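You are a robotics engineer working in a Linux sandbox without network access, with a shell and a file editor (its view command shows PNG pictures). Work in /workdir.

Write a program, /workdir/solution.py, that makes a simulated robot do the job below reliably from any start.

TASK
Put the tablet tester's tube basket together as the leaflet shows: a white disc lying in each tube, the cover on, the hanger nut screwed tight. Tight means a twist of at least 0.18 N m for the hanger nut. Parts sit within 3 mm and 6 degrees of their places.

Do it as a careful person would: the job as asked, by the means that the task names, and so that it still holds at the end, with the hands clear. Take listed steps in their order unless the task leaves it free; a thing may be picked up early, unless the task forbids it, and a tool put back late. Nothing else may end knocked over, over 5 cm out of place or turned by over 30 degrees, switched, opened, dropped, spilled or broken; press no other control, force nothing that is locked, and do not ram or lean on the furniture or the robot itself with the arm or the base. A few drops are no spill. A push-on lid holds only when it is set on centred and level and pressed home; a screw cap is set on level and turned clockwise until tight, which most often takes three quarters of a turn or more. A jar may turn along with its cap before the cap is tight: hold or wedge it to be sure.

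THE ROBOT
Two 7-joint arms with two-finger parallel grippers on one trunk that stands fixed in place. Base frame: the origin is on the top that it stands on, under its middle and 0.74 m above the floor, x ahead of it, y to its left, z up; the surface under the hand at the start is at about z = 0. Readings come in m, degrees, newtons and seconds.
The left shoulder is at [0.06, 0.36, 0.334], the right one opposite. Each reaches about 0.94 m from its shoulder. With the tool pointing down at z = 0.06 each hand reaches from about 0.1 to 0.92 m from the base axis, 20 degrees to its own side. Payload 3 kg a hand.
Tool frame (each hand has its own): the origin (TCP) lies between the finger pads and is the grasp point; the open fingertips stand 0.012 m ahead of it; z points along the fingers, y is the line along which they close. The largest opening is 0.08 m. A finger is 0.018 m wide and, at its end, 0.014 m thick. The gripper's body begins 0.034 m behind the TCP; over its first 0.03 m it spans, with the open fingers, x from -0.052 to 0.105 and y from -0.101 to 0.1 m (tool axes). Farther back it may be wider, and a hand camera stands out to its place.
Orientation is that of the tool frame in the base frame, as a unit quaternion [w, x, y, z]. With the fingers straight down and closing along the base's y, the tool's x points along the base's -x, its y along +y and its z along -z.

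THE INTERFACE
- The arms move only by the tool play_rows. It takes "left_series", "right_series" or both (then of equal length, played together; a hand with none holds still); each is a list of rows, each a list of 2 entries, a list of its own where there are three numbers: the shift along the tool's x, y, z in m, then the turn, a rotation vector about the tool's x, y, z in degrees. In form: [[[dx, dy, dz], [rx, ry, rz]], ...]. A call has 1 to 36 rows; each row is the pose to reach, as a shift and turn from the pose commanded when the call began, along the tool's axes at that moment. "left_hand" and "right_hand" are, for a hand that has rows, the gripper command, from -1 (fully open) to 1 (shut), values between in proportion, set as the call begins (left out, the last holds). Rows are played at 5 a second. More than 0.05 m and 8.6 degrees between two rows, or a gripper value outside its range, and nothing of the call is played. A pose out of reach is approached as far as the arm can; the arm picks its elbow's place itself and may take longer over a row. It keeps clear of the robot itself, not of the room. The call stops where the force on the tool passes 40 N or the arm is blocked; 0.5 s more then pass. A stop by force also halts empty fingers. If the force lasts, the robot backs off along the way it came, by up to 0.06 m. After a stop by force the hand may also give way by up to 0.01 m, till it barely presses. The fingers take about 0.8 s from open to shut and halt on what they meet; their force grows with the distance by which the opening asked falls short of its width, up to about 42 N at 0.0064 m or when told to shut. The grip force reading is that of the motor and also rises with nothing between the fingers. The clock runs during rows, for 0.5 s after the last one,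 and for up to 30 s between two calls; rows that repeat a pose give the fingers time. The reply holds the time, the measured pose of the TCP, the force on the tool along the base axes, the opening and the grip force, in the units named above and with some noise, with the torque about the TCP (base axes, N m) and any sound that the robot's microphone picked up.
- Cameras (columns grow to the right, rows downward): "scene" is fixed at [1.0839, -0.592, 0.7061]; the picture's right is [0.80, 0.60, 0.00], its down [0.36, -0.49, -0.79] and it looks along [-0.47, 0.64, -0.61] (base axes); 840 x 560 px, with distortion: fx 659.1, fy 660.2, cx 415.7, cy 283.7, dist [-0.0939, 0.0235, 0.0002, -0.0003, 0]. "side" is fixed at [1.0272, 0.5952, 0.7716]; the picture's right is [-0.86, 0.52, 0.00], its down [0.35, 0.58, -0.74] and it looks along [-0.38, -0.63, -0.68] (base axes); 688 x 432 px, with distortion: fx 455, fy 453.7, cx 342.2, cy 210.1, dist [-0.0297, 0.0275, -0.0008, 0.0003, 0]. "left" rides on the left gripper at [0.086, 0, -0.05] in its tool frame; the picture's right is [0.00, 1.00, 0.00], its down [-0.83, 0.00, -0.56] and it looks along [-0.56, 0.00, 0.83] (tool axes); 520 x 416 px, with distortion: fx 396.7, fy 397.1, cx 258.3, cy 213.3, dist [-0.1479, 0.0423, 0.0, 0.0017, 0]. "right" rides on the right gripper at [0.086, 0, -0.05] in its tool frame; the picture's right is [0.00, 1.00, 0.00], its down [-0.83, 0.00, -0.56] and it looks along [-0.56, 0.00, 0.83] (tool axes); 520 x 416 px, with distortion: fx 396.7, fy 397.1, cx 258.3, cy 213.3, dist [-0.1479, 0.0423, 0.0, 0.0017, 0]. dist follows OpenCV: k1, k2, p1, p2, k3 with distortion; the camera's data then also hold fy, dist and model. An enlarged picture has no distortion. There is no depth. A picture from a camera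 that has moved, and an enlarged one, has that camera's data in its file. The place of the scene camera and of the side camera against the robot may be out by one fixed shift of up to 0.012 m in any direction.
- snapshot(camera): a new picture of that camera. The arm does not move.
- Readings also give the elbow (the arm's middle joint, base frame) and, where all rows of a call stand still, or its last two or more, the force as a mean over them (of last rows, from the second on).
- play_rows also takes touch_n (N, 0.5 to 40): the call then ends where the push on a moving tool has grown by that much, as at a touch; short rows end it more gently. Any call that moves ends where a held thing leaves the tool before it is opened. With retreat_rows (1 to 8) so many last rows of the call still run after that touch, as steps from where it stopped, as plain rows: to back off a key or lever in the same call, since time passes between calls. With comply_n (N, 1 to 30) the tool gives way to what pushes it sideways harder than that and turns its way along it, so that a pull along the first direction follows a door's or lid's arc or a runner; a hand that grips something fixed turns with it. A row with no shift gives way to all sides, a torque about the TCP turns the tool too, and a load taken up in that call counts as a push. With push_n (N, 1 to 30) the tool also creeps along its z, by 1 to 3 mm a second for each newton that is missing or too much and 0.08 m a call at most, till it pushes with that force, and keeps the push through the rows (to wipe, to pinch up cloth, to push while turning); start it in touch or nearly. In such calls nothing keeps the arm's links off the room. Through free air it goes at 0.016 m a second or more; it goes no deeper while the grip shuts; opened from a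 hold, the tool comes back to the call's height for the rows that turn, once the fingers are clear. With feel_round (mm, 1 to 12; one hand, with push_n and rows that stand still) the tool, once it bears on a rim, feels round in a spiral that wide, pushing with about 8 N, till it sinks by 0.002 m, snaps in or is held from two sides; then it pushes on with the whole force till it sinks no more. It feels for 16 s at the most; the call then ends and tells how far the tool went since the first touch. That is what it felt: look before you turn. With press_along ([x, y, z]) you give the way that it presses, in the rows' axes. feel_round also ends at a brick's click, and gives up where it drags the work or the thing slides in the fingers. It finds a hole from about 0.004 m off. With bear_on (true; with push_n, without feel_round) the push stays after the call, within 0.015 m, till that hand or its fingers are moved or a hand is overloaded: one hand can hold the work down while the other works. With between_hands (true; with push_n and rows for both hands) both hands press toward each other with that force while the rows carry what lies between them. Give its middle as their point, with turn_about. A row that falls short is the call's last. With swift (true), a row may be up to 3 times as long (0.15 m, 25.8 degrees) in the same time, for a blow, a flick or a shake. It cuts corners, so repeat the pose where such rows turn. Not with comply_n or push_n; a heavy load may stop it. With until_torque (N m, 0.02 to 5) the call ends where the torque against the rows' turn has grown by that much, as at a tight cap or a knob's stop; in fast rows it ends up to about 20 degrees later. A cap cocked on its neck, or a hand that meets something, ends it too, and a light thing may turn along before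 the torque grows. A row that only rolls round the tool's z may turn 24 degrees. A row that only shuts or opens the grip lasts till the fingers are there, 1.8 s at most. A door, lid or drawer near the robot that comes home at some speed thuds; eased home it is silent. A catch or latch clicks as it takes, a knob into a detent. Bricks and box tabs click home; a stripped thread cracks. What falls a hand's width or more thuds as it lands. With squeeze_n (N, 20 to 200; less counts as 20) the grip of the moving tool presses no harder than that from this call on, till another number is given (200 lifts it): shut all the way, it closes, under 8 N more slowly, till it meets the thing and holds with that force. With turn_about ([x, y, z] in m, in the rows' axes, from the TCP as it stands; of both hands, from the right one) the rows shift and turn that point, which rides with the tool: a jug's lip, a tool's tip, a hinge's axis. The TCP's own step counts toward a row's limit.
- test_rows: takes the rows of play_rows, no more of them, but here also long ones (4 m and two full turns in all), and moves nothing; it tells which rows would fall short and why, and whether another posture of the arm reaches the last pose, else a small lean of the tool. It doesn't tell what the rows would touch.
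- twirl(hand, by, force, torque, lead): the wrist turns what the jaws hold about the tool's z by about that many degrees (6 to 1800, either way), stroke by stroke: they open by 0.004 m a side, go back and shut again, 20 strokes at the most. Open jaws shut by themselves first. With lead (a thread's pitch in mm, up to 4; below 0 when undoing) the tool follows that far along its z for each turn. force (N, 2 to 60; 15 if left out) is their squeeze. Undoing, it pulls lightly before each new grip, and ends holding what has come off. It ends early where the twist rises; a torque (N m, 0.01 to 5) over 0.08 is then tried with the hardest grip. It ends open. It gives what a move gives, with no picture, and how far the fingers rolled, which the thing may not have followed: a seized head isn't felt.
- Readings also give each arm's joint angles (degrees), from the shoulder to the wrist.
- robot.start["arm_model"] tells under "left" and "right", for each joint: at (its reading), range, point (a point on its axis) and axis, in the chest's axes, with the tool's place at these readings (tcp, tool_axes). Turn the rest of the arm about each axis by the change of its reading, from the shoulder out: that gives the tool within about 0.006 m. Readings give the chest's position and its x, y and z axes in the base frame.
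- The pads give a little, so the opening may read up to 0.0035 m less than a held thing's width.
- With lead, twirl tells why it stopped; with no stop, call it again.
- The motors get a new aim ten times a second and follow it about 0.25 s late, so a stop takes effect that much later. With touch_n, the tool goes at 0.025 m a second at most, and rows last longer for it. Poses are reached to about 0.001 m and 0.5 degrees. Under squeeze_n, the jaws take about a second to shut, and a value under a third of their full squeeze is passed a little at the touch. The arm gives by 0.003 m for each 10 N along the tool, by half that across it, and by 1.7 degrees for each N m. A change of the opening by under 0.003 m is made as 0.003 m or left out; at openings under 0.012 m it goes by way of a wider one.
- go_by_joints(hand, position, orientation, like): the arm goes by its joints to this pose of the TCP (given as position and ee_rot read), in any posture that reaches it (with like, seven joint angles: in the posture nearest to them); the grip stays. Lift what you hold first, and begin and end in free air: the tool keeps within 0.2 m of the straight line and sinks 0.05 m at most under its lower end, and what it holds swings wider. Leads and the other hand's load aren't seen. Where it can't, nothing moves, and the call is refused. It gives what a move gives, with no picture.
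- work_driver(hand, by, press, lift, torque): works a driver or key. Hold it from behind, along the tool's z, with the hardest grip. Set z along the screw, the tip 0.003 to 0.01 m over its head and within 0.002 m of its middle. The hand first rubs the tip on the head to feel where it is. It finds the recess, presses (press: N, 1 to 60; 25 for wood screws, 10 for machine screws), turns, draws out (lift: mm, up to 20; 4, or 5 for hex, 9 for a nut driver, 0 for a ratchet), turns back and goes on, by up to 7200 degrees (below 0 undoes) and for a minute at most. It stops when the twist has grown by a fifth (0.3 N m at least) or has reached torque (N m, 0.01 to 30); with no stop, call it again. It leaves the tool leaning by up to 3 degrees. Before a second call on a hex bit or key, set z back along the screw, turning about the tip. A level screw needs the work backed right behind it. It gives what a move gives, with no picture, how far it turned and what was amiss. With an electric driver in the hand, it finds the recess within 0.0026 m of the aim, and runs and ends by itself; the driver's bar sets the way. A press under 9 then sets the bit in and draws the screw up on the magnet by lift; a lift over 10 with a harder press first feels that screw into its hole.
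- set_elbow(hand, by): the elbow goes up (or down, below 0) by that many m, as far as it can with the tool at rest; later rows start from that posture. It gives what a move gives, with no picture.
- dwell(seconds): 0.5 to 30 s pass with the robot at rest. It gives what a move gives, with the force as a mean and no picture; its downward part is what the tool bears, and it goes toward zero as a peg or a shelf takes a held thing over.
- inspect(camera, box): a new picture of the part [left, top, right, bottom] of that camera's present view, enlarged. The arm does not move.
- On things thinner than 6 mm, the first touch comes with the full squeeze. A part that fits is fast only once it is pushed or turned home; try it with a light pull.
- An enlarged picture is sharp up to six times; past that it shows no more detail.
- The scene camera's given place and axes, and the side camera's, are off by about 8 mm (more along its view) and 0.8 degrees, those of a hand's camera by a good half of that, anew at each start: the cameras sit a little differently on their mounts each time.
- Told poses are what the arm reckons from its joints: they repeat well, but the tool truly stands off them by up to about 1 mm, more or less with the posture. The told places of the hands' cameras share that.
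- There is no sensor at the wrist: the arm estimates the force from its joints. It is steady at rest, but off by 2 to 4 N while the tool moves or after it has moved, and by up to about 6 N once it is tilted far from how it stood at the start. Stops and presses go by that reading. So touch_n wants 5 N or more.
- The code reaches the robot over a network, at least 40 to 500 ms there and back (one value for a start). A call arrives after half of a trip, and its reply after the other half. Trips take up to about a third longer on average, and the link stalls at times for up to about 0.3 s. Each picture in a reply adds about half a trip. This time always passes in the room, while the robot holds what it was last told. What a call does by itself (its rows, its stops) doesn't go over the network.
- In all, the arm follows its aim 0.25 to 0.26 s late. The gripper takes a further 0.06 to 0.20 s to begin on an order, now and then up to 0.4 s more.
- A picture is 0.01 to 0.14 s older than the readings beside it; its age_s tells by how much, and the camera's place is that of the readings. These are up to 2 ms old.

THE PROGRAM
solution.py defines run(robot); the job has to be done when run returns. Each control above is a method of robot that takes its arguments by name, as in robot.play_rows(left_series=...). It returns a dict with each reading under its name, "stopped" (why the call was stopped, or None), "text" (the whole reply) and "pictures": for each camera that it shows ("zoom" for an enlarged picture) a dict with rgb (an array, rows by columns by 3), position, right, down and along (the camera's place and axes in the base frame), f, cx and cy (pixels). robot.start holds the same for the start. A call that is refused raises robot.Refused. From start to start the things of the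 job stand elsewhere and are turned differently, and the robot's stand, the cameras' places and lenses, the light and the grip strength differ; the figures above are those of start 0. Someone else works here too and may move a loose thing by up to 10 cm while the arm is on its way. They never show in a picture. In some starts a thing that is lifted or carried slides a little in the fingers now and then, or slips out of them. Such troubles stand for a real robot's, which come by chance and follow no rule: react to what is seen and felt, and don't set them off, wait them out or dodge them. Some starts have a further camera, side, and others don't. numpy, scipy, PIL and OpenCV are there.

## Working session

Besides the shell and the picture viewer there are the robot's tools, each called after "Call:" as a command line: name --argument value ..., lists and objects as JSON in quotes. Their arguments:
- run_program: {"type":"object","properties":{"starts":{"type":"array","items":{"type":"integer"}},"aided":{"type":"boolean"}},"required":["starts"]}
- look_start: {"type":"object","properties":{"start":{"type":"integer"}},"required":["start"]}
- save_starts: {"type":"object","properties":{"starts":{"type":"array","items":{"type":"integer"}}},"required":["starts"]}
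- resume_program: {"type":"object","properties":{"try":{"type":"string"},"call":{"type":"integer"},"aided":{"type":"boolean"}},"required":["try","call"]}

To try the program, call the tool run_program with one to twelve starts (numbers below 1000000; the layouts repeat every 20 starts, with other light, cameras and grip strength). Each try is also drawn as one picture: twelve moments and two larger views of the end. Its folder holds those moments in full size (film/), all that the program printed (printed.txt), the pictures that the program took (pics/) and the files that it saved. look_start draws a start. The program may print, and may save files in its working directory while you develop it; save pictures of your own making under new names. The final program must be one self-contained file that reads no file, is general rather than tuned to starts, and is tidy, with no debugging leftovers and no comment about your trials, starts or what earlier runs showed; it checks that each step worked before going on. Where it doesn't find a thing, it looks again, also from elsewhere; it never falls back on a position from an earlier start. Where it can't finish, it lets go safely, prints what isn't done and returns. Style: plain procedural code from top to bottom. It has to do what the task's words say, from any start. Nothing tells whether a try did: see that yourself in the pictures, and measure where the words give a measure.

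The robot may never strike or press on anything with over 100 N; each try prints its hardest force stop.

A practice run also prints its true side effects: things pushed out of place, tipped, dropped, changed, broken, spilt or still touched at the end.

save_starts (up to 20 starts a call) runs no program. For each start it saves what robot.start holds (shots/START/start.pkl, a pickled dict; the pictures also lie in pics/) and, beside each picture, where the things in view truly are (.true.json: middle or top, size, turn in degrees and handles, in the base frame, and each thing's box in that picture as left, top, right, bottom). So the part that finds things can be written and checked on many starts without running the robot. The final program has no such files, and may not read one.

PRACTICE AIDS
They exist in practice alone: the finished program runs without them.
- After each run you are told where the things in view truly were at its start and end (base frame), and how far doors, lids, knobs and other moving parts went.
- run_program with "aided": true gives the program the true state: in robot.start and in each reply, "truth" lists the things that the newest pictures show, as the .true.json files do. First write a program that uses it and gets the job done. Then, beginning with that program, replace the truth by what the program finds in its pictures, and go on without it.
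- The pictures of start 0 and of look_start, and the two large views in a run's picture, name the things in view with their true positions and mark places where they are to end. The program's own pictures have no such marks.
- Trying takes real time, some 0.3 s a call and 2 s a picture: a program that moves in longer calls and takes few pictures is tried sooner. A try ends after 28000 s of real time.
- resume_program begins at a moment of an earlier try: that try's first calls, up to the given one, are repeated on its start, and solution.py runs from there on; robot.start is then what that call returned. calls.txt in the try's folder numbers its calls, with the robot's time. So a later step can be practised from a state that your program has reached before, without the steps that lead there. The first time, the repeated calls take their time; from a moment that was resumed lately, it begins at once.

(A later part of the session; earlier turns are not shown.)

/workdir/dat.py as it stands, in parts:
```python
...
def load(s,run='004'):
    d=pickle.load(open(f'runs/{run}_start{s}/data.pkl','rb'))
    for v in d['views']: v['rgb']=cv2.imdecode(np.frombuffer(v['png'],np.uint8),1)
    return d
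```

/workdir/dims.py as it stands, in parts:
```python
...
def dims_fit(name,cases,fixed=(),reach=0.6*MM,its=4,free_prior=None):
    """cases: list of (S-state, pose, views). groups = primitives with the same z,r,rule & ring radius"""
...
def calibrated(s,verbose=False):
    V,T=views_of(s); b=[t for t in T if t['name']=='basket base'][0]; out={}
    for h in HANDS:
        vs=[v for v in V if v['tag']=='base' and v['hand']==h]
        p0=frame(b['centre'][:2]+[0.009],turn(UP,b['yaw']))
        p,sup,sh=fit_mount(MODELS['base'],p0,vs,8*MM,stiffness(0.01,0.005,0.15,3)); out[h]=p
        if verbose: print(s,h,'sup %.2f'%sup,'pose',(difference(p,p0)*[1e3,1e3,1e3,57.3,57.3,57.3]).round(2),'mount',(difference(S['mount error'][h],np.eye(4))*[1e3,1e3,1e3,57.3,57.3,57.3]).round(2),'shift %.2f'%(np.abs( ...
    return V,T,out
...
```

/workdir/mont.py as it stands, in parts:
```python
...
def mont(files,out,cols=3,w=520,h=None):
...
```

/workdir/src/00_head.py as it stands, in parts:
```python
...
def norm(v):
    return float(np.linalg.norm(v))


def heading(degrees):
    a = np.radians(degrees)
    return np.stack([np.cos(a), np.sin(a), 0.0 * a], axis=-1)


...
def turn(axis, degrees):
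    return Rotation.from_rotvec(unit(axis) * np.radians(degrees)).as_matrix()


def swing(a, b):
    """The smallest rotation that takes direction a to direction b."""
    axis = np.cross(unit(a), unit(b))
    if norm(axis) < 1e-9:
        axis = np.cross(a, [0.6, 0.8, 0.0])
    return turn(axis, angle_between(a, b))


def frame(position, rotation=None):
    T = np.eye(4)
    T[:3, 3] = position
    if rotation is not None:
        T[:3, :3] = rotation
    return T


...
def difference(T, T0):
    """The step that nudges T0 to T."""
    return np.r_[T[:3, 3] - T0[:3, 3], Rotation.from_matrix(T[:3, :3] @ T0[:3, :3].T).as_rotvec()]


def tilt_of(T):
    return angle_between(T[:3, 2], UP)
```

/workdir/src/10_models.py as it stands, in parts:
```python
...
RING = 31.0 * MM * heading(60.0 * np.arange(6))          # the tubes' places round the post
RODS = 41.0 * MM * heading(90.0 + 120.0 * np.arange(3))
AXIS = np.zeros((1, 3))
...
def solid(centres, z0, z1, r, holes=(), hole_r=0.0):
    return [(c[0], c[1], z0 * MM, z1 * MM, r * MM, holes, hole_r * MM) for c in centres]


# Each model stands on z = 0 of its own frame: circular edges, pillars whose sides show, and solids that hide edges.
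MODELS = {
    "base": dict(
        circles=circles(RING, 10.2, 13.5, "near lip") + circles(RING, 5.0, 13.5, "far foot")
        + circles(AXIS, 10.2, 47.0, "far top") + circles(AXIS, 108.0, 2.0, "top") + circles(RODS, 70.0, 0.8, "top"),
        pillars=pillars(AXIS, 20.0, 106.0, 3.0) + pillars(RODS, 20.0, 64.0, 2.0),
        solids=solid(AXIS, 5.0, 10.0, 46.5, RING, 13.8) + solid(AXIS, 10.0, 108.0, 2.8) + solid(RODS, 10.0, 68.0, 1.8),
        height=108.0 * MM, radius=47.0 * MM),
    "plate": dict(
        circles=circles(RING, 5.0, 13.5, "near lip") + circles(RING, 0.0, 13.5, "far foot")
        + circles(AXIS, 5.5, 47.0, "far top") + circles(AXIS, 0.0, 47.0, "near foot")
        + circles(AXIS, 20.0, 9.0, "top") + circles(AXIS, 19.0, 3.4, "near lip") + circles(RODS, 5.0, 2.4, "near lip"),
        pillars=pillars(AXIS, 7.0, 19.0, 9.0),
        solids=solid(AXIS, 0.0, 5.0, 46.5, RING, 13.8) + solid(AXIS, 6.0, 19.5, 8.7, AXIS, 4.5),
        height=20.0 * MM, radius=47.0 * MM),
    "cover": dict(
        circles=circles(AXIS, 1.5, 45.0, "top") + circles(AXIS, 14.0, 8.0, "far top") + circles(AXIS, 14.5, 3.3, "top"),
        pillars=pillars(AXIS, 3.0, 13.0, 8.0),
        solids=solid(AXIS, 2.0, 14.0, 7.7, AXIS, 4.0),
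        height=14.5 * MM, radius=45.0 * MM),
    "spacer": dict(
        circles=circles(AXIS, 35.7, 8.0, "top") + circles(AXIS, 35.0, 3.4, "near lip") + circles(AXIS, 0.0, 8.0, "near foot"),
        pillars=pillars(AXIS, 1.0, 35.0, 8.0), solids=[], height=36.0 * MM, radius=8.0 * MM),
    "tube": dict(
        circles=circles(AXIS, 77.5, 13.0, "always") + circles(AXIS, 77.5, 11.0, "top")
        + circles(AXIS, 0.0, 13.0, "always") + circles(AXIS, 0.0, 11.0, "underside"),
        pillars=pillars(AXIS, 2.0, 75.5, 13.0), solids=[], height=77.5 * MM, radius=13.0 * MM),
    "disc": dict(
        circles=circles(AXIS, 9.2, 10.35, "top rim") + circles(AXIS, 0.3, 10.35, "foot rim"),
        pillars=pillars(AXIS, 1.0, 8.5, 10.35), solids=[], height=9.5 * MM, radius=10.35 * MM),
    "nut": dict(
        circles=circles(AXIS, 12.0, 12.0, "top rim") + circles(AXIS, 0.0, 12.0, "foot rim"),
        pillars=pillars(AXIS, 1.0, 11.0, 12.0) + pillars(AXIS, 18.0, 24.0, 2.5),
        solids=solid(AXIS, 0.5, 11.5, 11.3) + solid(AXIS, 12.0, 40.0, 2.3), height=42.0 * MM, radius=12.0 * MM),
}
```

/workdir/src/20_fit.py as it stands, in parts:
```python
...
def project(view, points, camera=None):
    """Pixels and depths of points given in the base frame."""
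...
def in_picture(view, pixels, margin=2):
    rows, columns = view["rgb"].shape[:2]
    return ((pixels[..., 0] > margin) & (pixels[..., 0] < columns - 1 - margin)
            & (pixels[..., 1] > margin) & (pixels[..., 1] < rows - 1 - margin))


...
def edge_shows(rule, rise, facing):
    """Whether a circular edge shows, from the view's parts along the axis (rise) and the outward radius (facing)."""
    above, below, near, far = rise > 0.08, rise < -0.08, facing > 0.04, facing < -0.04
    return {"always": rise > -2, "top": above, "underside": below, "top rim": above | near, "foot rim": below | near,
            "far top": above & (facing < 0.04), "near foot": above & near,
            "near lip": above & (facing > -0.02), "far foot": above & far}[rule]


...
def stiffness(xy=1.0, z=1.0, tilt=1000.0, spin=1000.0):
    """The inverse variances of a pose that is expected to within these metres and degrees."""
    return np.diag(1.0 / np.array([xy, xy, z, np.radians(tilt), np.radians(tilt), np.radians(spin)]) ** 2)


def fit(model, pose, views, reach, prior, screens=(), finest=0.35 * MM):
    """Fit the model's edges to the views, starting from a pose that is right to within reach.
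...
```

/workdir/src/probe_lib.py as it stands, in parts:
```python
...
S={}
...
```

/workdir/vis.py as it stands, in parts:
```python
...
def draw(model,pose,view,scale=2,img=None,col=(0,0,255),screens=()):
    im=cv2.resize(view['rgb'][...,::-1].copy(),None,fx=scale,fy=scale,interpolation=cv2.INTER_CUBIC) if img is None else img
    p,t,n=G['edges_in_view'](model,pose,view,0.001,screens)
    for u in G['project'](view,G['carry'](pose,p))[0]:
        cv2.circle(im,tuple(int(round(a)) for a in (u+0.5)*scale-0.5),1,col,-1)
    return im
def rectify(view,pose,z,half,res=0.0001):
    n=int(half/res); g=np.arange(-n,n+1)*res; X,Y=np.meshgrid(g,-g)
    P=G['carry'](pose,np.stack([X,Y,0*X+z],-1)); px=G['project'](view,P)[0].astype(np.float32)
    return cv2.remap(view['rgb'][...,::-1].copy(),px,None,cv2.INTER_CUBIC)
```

View /workdir/v/a.png

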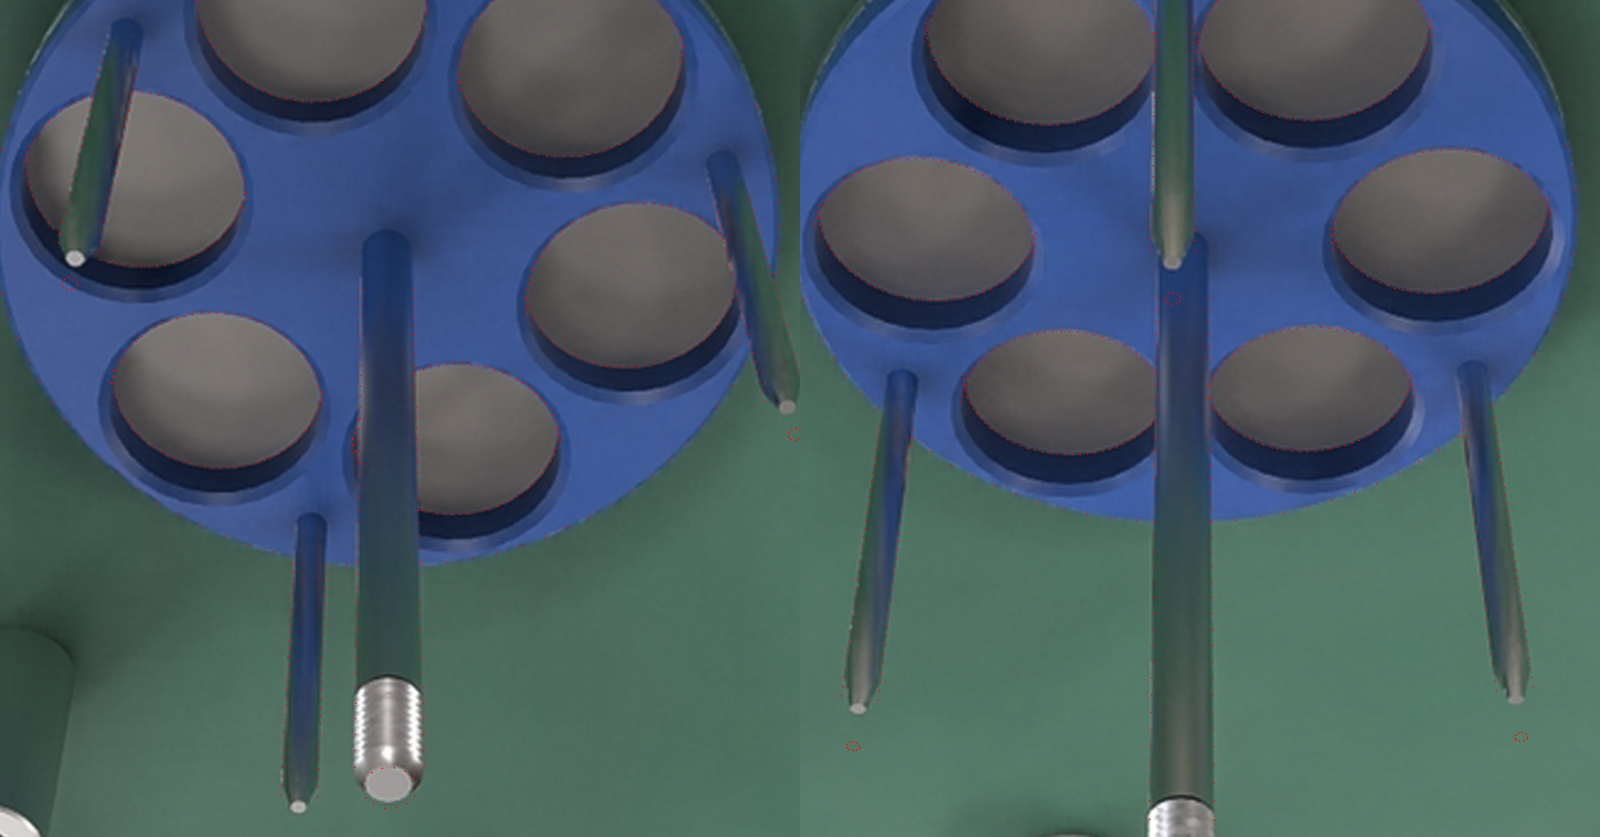

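```bash
cd /workdir; python3 - <<'EOF'
import re
s=open('src/10_models.py').read()
a=s.index('    "base": dict('); b=s.index('    "plate": dict(')
s=s[:a]+'''    "base": dict(
        circles=circles(RING, 11.6, 13.3, "near lip") + circles(RING, 6.0, 13.3, "far foot")
        + circles(AXIS, 12.0, 47.0, "far top") + circles(AXIS, 108.0, 2.0, "top") + circles(RODS, 67.0, 0.8, "top"),
        pillars=pillars(AXIS, 20.0, 106.0, 3.0) + pillars(RODS, 20.0, 62.0, 2.0),
        solids=solid(AXIS, 6.0, 11.0, 46.5, RING, 13.8) + solid(AXIS, 11.0, 106.0, 2.8) + solid(RODS, 11.0, 64.0, 1.8),
        height=108.0 * MM, radius=47.0 * MM),
'''+s[b:]
open('src/10_models.py','w').write(s)
EOF
cat > t3.py <<'EOF'
from dims import *
cases=[];other={n:[] for n in MODELS}
for s in STARTS:
    V,T,P=calibrated(s)
    st={'white':dict(S['white']),'mount error':dict(S['mount error'])}
    for h in HANDS:
        for v in V:
            if v['tag']=='base' and v['hand']==h and s<7: cases.append((st,P[h],[v],stiffness(0.001,0.001,0.2,1)))
dims_fit('base',cases,fixed=[3*1,2,5],reach=1*MM,its=3)
dims_fit('base',cases,fixed=[3*1,2,5],reach=0.5*MM)
for s in STARTS:
    V,T,P=calibrated(s,s<5)
    st={'white':dict(S['white']),'mount error':dict(S['mount error'])}
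    for t in T:
        n=t['name'].split()[-1]
        vs=[v for v in V if isinstance(v['tag'],tuple) and v['tag'][1]==t['centre']]
        if vs and t['tilt']==0:
            p=frame(t['centre'][:2]+[t['foot_top_z'][0]],turn(UP,t['yaw']))
            other[n].append((st,p,vs,stiffness(0.002,0.0003,0.2,2)))
pickle.dump(other,open('other.pkl','wb'))
ims=[]
for n in ('plate','cover','spacer','tube','disc'):
    print(n,len(other[n]))
    dims_fit(n,other[n],reach=1.2*MM,its=3); P=dims_fit(n,other[n],reach=0.5*MM)
    print('z',np.mean([p[2,3]-c[1][2,3] for p,c in zip(P,other[n])])*1000)
    S.update(other[n][0][0]); ims.append(draw(MODELS[n],P[0],other[n][0][2][0]))
mont(ims,'v/a.png',3,560)
EOF
python3 t3.py | uniq
```

```text
base 0 c ring 31.00 [11.84, 13.18, 'near lip'] n 10906 w 0.99 res 0.04
base 1 c ring 31.00 [6.0, 13.43, 'far foot'] n 12071 w 0.98 res 0.13
base 2 c ring 0.00 [12.36, 46.97, 'far top'] n 3471 w 0.99 res 0.05
base 3 c ring 0.00 [108.31, 1.99, 'top'] n 327 w 0.87 res 0.12
base 4 c ring 40.97 [66.28, 0.74, 'top'] n 1605 w 0.97 res 0.16
base 5 p ring 0.00 [20.0, 106.0, 2.95] n 3895 w 0.95 res 0.09
base 6 p ring 40.99 [20.0, 62.0, 1.93] n 6177 w 0.96 res 0.09
base 0 c ring 31.00 [11.74, 13.18, 'near lip'] n 11059 w 0.99 res 0.04
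base 1 c ring 31.00 [6.0, 13.37, 'far foot'] n 12081 w 0.91 res 0.09
base 2 c ring 0.00 [12.25, 46.99, 'far top'] n 3470 w 0.99 res 0.05
base 3 c ring 0.00 [108.14, 1.98, 'top'] n 330 w 0.83 res 0.05
base 4 c ring 40.99 [66.12, 0.75, 'top'] n 1613 w 0.97 res 0.04
base 5 p ring 0.00 [20.0, 106.0, 2.96] n 3894 w 0.93 res 0.08
base 6 p ring 41.00 [20.0, 62.0, 1.94] n 6181 w 0.94 res 0.08
0 left sup 0.90 pose [-0.2   0.92  0.15 -0.04  0.05  0.12] mount [ 1.11 -4.17  2.57 -0.24  0.02  0.21] shift 0.07
0 right sup 0.90 pose [-0.49  0.58  0.24 -0.04  0.05  0.09] mount [ 1.19  3.44  5.26 -0.31  0.27  0.22] shift 0.07
1 left sup 0.90 pose [ 0.32 -0.64  0.15 -0.1  -0.04  0.16] mount [ 1.46  1.48 -2.1  -0.08  0.02 -0.06] shift 0.15
1 right sup 0.91 pose [ 1.52  0.35  0.04 -0.04 -0.09  0.21] mount [ 1.3  -1.85  1.37 -0.37 -0.3   0.02] shift 0.19
2 left sup 0.91 pose [-0.35 -0.1  -0.95 -0.02  0.03 -0.45] mount [ 2.21 -1.17  3.15 -0.03  0.03  0.05] shift 0.28
2 right sup 0.91 pose [ 0.03 -0.78 -0.33 -0.05  0.04 -0.51] mount [ 2.02 -2.56  2.05 -0.14 -0.11  0.43] shift 0.05
3 left sup 0.92 pose [ 0.24 -0.8  -1.29 -0.06 -0.1  -0.41] mount [0.65 4.35 5.83 0.24 0.09 0.2 ] shift 0.33
3 right sup 0.91 pose [-0.11  0.17  0.06 -0.03 -0.02 -0.01] mount [ 1.25 -7.9   0.92  0.15 -0.21  0.03] shift 0.19
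4 left sup 0.89 pose [-0.75 -0.68  0.37 -0.05  0.03  0.17] mount [-0.07  1.23  2.17  0.05 -0.46 -0.3 ] shift 0.23
4 right sup 0.90 pose [-1.31 -0.82 -0.32 -0.05  0.07  0.18] mount [-5.05  0.67  4.78 -0.16  0.33  0.33] shift 0.18
plate 8
plate 0 c ring 31.00 [4.83, 13.17, 'near lip'] n 4494 w 0.99 res 0.11
plate 1 c ring 31.01 [0.36, 13.48, 'far foot'] n 5149 w 0.98 res 0.20
plate 2 c ring 0.00 [5.16, 46.89, 'far top'] n 1678 w 0.99 res 0.10
plate 3 c ring 0.00 [0.66, 46.63, 'near foot'] n 482 w 0.98 res 0.25
plate 4 c ring 0.00 [20.17, 8.8, 'top'] n 1104 w 0.07 res 0.32
plate 5 c ring 0.00 [19.42, 3.34, 'near lip'] n 223 w 1.00 res 0.10
plate 6 c ring 40.95 [4.81, 2.37, 'near lip'] n 443 w 1.00 res 0.10
plate 7 p ring 0.00 [7.0, 19.0, 9.79] n 138 w 0.69 res 0.55
plate 0 c ring 30.99 [4.88, 13.16, 'near lip'] n 4497 w 0.99 res 0.10
plate 1 c ring 31.00 [0.44, 13.45, 'far foot'] n 5138 w 0.90 res 0.14
plate 2 c ring 0.00 [5.24, 46.88, 'far top'] n 1678 w 0.99 res 0.10
plate 3 c ring 0.00 [0.26, 46.6, 'near foot'] n 482 w 0.80 res 0.15
plate 4 c ring 0.00 [20.2, 8.75, 'top'] n 1080 w 0.05 res 0.22
plate 5 c ring 0.00 [19.5, 3.33, 'near lip'] n 223 w 0.99 res 0.10
plate 6 c ring 40.94 [4.85, 2.36, 'near lip'] n 444 w 0.99 res 0.09
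plate 7 p ring 0.00 [7.0, 19.0, 9.87] n 138 w 0.46 res 0.25
z 0.1527467383236772
cover 9
cover 0 c ring 0.00 [1.48, 44.98, 'top'] n 2430 w 0.99 res 0.10
cover 1 c ring 0.00 [14.22, 8.99, 'far top'] n 886 w 0.84 res 0.16
cover 2 c ring 0.00 [14.54, 3.32, 'top'] n 459 w 1.00 res 0.11
cover 3 p ring 0.00 [3.0, 13.0, 8.68] n 92 w 0.87 res 0.51
cover 0 c ring 0.00 [1.45, 44.99, 'top'] n 2430 w 0.99 res 0.10
cover 1 c ring 0.00 [14.2, 8.98, 'far top'] n 908 w 0.81 res 0.10
cover 2 c ring 0.00 [14.53, 3.32, 'top'] n 459 w 1.00 res 0.11
cover 3 p ring 0.00 [3.0, 13.0, 8.82] n 90 w 0.73 res 0.23
z -0.10071466285253869
spacer 12
spacer 0 c ring 0.00 [35.41, 7.93, 'top'] n 1476 w 0.99 res 0.11
spacer 1 c ring 0.00 [34.54, 3.36, 'near lip'] n 337 w 0.99 res 0.13
spacer 2 c ring 0.00 [0.84, 8.0, 'near foot'] n 469 w 0.62 res 0.12
spacer 3 p ring 0.00 [1.0, 35.0, 7.9] n 590 w 0.68 res 0.24
spacer 0 c ring 0.00 [35.37, 7.95, 'top'] n 1476 w 0.99 res 0.11
spacer 1 c ring 0.00 [34.59, 3.34, 'near lip'] n 339 w 0.99 res 0.13
spacer 2 c ring 0.00 [0.64, 8.0, 'near foot'] n 468 w 0.75 res 0.08
spacer 3 p ring 0.00 [1.0, 35.0, 7.96] n 590 w 0.72 res 0.13
z 0.050106401452954495
tube 15
tube 0 c ring 0.00 [77.12, 12.86, 'always'] n 3015 w 0.90 res 0.18
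tube 1 c ring 0.00 [77.03, 10.9, 'top'] n 2565 w 0.90 res 0.20
tube 2 c ring 0.00 [-0.13, 12.87, 'always'] n 3015 w 0.77 res 0.46
tube 3 c ring 0.00 [0.0, 11.0, 'underside'] n 0 w 0.00 res 0.00
tube 4 p ring 0.00 [2.0, 75.5, 12.9] n 1704 w 0.85 res 0.15
tube 0 c ring 0.00 [77.03, 12.86, 'always'] n 3015 w 0.74 res 0.13
tube 1 c ring 0.00 [76.92, 10.89, 'top'] n 2565 w 0.74 res 0.14
tube 2 c ring 0.00 [0.05, 12.86, 'always'] n 3015 w 0.63 res 0.26
tube 3 c ring 0.00 [0.0, 11.0, 'underside'] n 0 w 0.00 res 0.00
tube 4 p ring 0.00 [2.0, 75.5, 12.87] n 1704 w 0.71 res 0.12
z -0.04841165626911903
disc 16
disc 0 c ring 0.00 [8.93, 10.35, 'top rim'] n 2592 w 0.99 res 0.12
disc 1 c ring 0.00 [0.52, 10.27, 'foot rim'] n 807 w 0.98 res 0.11
disc 2 p ring 0.00 [1.0, 8.5, 10.3] n 128 w 0.99 res 0.13
disc 0 c ring 0.00 [9.02, 10.36, 'top rim'] n 2592 w 0.96 res 0.10
disc 1 c ring 0.00 [0.59, 10.31, 'foot rim'] n 807 w 0.96 res 0.09
disc 2 p ring 0.00 [1.0, 8.5, 10.35] n 128 w 0.97 res 0.09
z 0.04857809701233151
```

View /workdir/v/a.png

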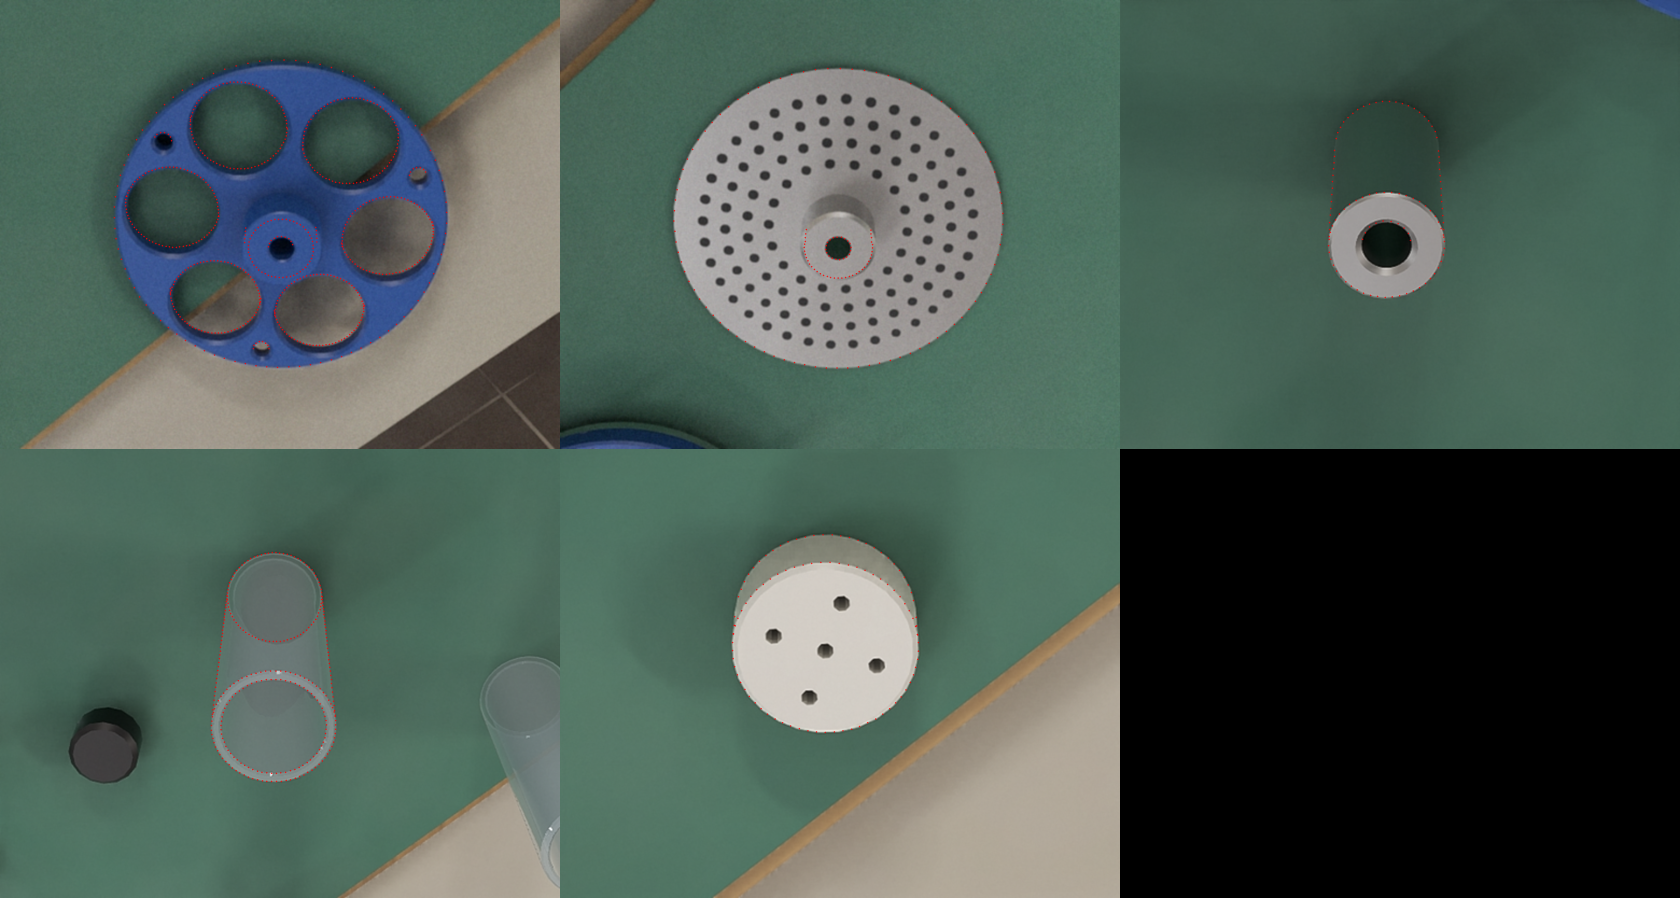

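```bash
cd /workdir; python3 - <<'EOF'
s=open('src/10_models.py').read()
a=s.index('MODELS = {')
s=s[:a]+'''MODELS = {
    "base": dict(
        circles=circles(RING, 11.75, 13.2, "near lip") + circles(RING, 6.0, 13.33, "far foot")
        + circles(AXIS, 12.25, 47.0, "far top") + circles(AXIS, 108.0, 2.0, "top") + circles(RODS, 66.0, 0.75, "top"),
        pillars=pillars(AXIS, 20.0, 106.0, 2.96) + pillars(RODS, 20.0, 61.0, 1.95),
        solids=solid(AXIS, 6.0, 11.5, 46.5, RING, 13.7) + solid(AXIS, 12.0, 106.0, 2.8) + solid(RODS, 12.0, 63.0, 1.8),
        height=108.0 * MM, radius=47.0 * MM),
    "plate": dict(
        circles=circles(RING, 4.9, 13.2, "near lip") + circles(RING, 0.4, 13.35, "far foot")
        + circles(AXIS, 5.25, 46.95, "far top") + circles(AXIS, 0.5, 46.8, "near foot")
        + circles(AXIS, 19.7, 11.0, "near top") + circles(AXIS, 19.3, 3.35, "near lip")
        + circles(RODS, 4.9, 2.37, "near lip"),
        pillars=pillars(AXIS, 7.0, 19.0, 11.0),
        solids=solid(AXIS, 0.5, 4.8, 46.3, RING, 13.7) + solid(AXIS, 6.0, 19.2, 10.6, AXIS, 4.5),
        height=20.0 * MM, radius=47.0 * MM),
    "cover": dict(
        circles=circles(AXIS, 1.45, 45.0, "top") + circles(AXIS, 14.1, 9.0, "far top") + circles(AXIS, 14.5, 3.32, "top"),
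        pillars=pillars(AXIS, 3.0, 13.0, 8.95),
        solids=solid(AXIS, 2.0, 13.8, 8.6, AXIS, 4.0),
        height=14.5 * MM, radius=45.0 * MM),
    "spacer": dict(
        circles=circles(AXIS, 35.5, 7.97, "top rim") + circles(AXIS, 34.7, 3.35, "near lip")
        + circles(AXIS, 0.6, 7.97, "foot rim"),
        pillars=pillars(AXIS, 1.0, 35.0, 7.97), solids=[], height=36.0 * MM, radius=8.0 * MM),
    "tube": dict(
        circles=circles(AXIS, 77.2, 12.87, "top rim") + circles(AXIS, 77.2, 10.9, "top")
        + circles(AXIS, 0.3, 12.87, "foot rim") + circles(AXIS, 0.3, 10.9, "underside"),
        pillars=pillars(AXIS, 2.0, 75.5, 12.87), solids=[], height=77.5 * MM, radius=12.9 * MM),
    "disc": dict(
        circles=circles(AXIS, 9.0, 10.35, "top rim") + circles(AXIS, 0.5, 10.35, "foot rim"),
        pillars=pillars(AXIS, 1.0, 8.5, 10.35), solids=[], height=9.5 * MM, radius=10.35 * MM),
    "nut": dict(
        circles=circles(AXIS, 12.0, 11.7, "top rim") + circles(AXIS, 0.0, 11.7, "foot rim"),
        pillars=pillars(AXIS, 1.0, 11.0, 11.8) + pillars(AXIS, 18.0, 23.0, 2.5),
        solids=solid(AXIS, 0.5, 11.5, 11.2) + solid(AXIS, 12.0, 40.0, 2.2), height=42.0 * MM, radius=12.0 * MM),
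}
'''
open('src/10_models.py','w').write(s)
s=open('src/20_fit.py').read()
s=s.replace('''"near foot": above & near,''','''"near top": above & near, "near foot": above & near,''')
open('src/20_fit.py','w').write(s)
EOF
cat > t4.py <<'EOF'
from dims import *
cases=[];ims=[];cal={}
for s in STARTS:
    V,T,P=calibrated(s)
    st={'white':dict(S['white']),'mount error':dict(S['mount error'])}; cal[s]=(st,P)
    o=[]
    for h in HANDS:
        e=[]
        for v in V:
            if v['tag']=='survey' and v['hand']==h and in_picture(v,project(v,P[h][:3,3])[0],60):
                p,sup=fit(MODELS['base'],P[h],[v],2*MM,stiffness(0.01,0.01,0.2,3))
                if sup>0.3: e.append(difference(p,P[h])[:3]*1000)
        o.append((np.mean(e,0).round(1).tolist() if e else None,round(S['mount error'][h][2,3]*1000,1)))
    print(s,o)
    vs=[v for v in V if v['tag'][0]=='nut']; P0=np.array(vs[0]['tag'][1]); best=(0,None)
    for yaw in list(range(0,360,30))+[None]:
        if yaw is None: p=frame([P0[0],P0[1],0.009])
        else: a=heading(yaw); p=frame(np.array([P0[0],P0[1],0.021])-a*0.009,swing(UP,a))
        p,sup=fit(MODELS['nut'],p,vs,5*MM,stiffness(0.006,0.002,12,12),finest=0.6*MM)
        if sup>best[0]: best=(sup,p)
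    p=best[1]; print('   nut %.2f'%best[0],p[:3,3].round(4),'tilt %.1f'%tilt_of(p),'base dist %.3f'%norm(p[:2,3]-P['right'][:2,3]))
    cases.append((st,p,vs,stiffness(0.003,0.003,5,5)))
    if s in (0,1,13):
        ims.append(draw(MODELS['nut'],p,vs[0]))
        if s==1:
            ax=p[:3,2]; F=frame(p[:3,3]+ax*0.02,np.c_[ax,np.cross(UP,ax),np.cross(ax,np.cross(UP,ax))]); 
            ims.append(rectify(vs[2],F,0,0.03,0.0001))
pickle.dump(cal,open('cal.pkl','wb'))
dims_fit('nut',cases,fixed=[3],reach=1.2*MM,its=3);dims_fit('nut',cases,fixed=[3],reach=0.6*MM,its=3)
other=pickle.load(open('other.pkl','rb')); dims_fit('plate',other['plate'],reach=0.8*MM)
mont(ims,'v/a.png',4,420)
EOF
python3 t4.py
```

```text
0 [([0.4, -0.8, -1.9], np.float64(2.6)), ([-0.2, -0.2, -0.2], np.float64(5.3))]
   nut 0.64 [ 0.5013 -0.1214  0.0095] tilt 0.4 base dist 0.120
1 [([-0.4, -1.2, -0.9], np.float64(-2.1)), ([-0.0, -0.6, 0.2], np.float64(1.4))]
   nut 0.61 [ 0.5764 -0.0784  0.0212] tilt 90.4 base dist 0.116
2 [([-0.1, -0.8, -0.8], np.float64(3.2)), ([0.1, -0.0, 0.1], np.float64(2.1))]
   nut 0.67 [ 0.5233 -0.023   0.022 ] tilt 92.3 base dist 0.136
3 [(None, np.float64(5.9)), ([-0.3, -0.4, 0.4], np.float64(1.0))]
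   nut 0.59 [ 0.5623 -0.1121  0.0216] tilt 90.4 base dist 0.140
4 [([-0.5, -0.9, -1.0], np.float64(2.2)), ([0.1, 0.1, -0.5], np.float64(4.8))]
   nut 0.44 [0.6992 0.0481 0.0208] tilt 84.0 base dist 0.126
6 [([-0.1, -0.7, -0.9], np.float64(3.8)), ([0.1, -0.4, -0.4], np.float64(2.2))]
   nut 0.70 [ 0.5414 -0.0067  0.0213] tilt 91.1 base dist 0.081
7 [([-0.4, -0.9, 0.1], np.float64(-0.5)), ([0.2, -0.6, 0.8], np.float64(-8.5))]
   nut 0.57 [ 0.5275 -0.0583  0.0215] tilt 88.5 base dist 0.097
8 [([0.3, -0.8, -1.8], np.float64(-3.2)), ([0.1, -0.1, -0.2], np.float64(-2.7))]
   nut 0.64 [ 0.5471 -0.115   0.0229] tilt 86.3 base dist 0.088
12 [([-0.5, -1.1, -0.8], np.float64(-8.5)), ([-0.1, -0.4, 0.3], np.float64(3.2))]
   nut 0.49 [ 0.5016 -0.0772  0.0089] tilt 1.0 base dist 0.120
13 [(None, np.float64(10.6)), ([-1.0, -0.5, 0.0], np.float64(-0.9))]
   nut 0.64 [ 0.4754 -0.0176  0.0217] tilt 87.6 base dist 0.132
14 [([-0.3, -0.7, -0.9], np.float64(0.7)), ([-0.3, 0.3, 0.6], np.float64(1.0))]
   nut 0.67 [ 0.6258 -0.0324  0.0219] tilt 92.1 base dist 0.130
17 [([0.1, -0.9, -0.8], np.float64(3.3)), ([-0.3, -0.2, 0.6], np.float64(-0.9))]
   nut 0.77 [ 0.4982 -0.1777  0.0217] tilt 92.8 base dist 0.135
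nut 0 c ring 0.00 [12.49, 11.97, 'top rim'] n 1468 w 0.85 res 0.40
nut 1 c ring 0.00 [-0.0, 11.72, 'foot rim'] n 1264 w 0.85 res 0.41
nut 2 p ring 0.00 [1.0, 11.0, 11.73] n 484 w 0.93 res 0.28
nut 3 p ring 0.00 [18.0, 23.0, 2.35] n 232 w 0.76 res 0.41
nut 0 c ring 0.00 [12.39, 12.06, 'top rim'] n 1469 w 0.72 res 0.22
nut 1 c ring 0.00 [-0.0, 11.72, 'foot rim'] n 1264 w 0.72 res 0.21
nut 2 p ring 0.00 [1.0, 11.0, 11.72] n 484 w 0.90 res 0.20
nut 3 p ring 0.00 [18.0, 23.0, 2.32] n 230 w 0.66 res 0.20
plate 0 c ring 30.99 [4.82, 13.16, 'near lip'] n 4488 w 0.99 res 0.10
plate 1 c ring 31.00 [0.36, 13.46, 'far foot'] n 5135 w 0.96 res 0.18
plate 2 c ring 0.00 [5.15, 46.89, 'far top'] n 1678 w 0.99 res 0.10
plate 3 c ring 0.00 [0.36, 46.61, 'near foot'] n 483 w 0.93 res 0.22
plate 4 c ring 0.00 [19.61, 10.92, 'near top'] n 454 w 0.97 res 0.15
plate 5 c ring 0.00 [19.41, 3.33, 'near lip'] n 224 w 1.00 res 0.10
plate 6 c ring 40.95 [4.79, 2.36, 'near lip'] n 443 w 1.00 res 0.10
plate 7 p ring 0.00 [7.0, 19.0, 10.84] n 136 w 0.90 res 0.24
```

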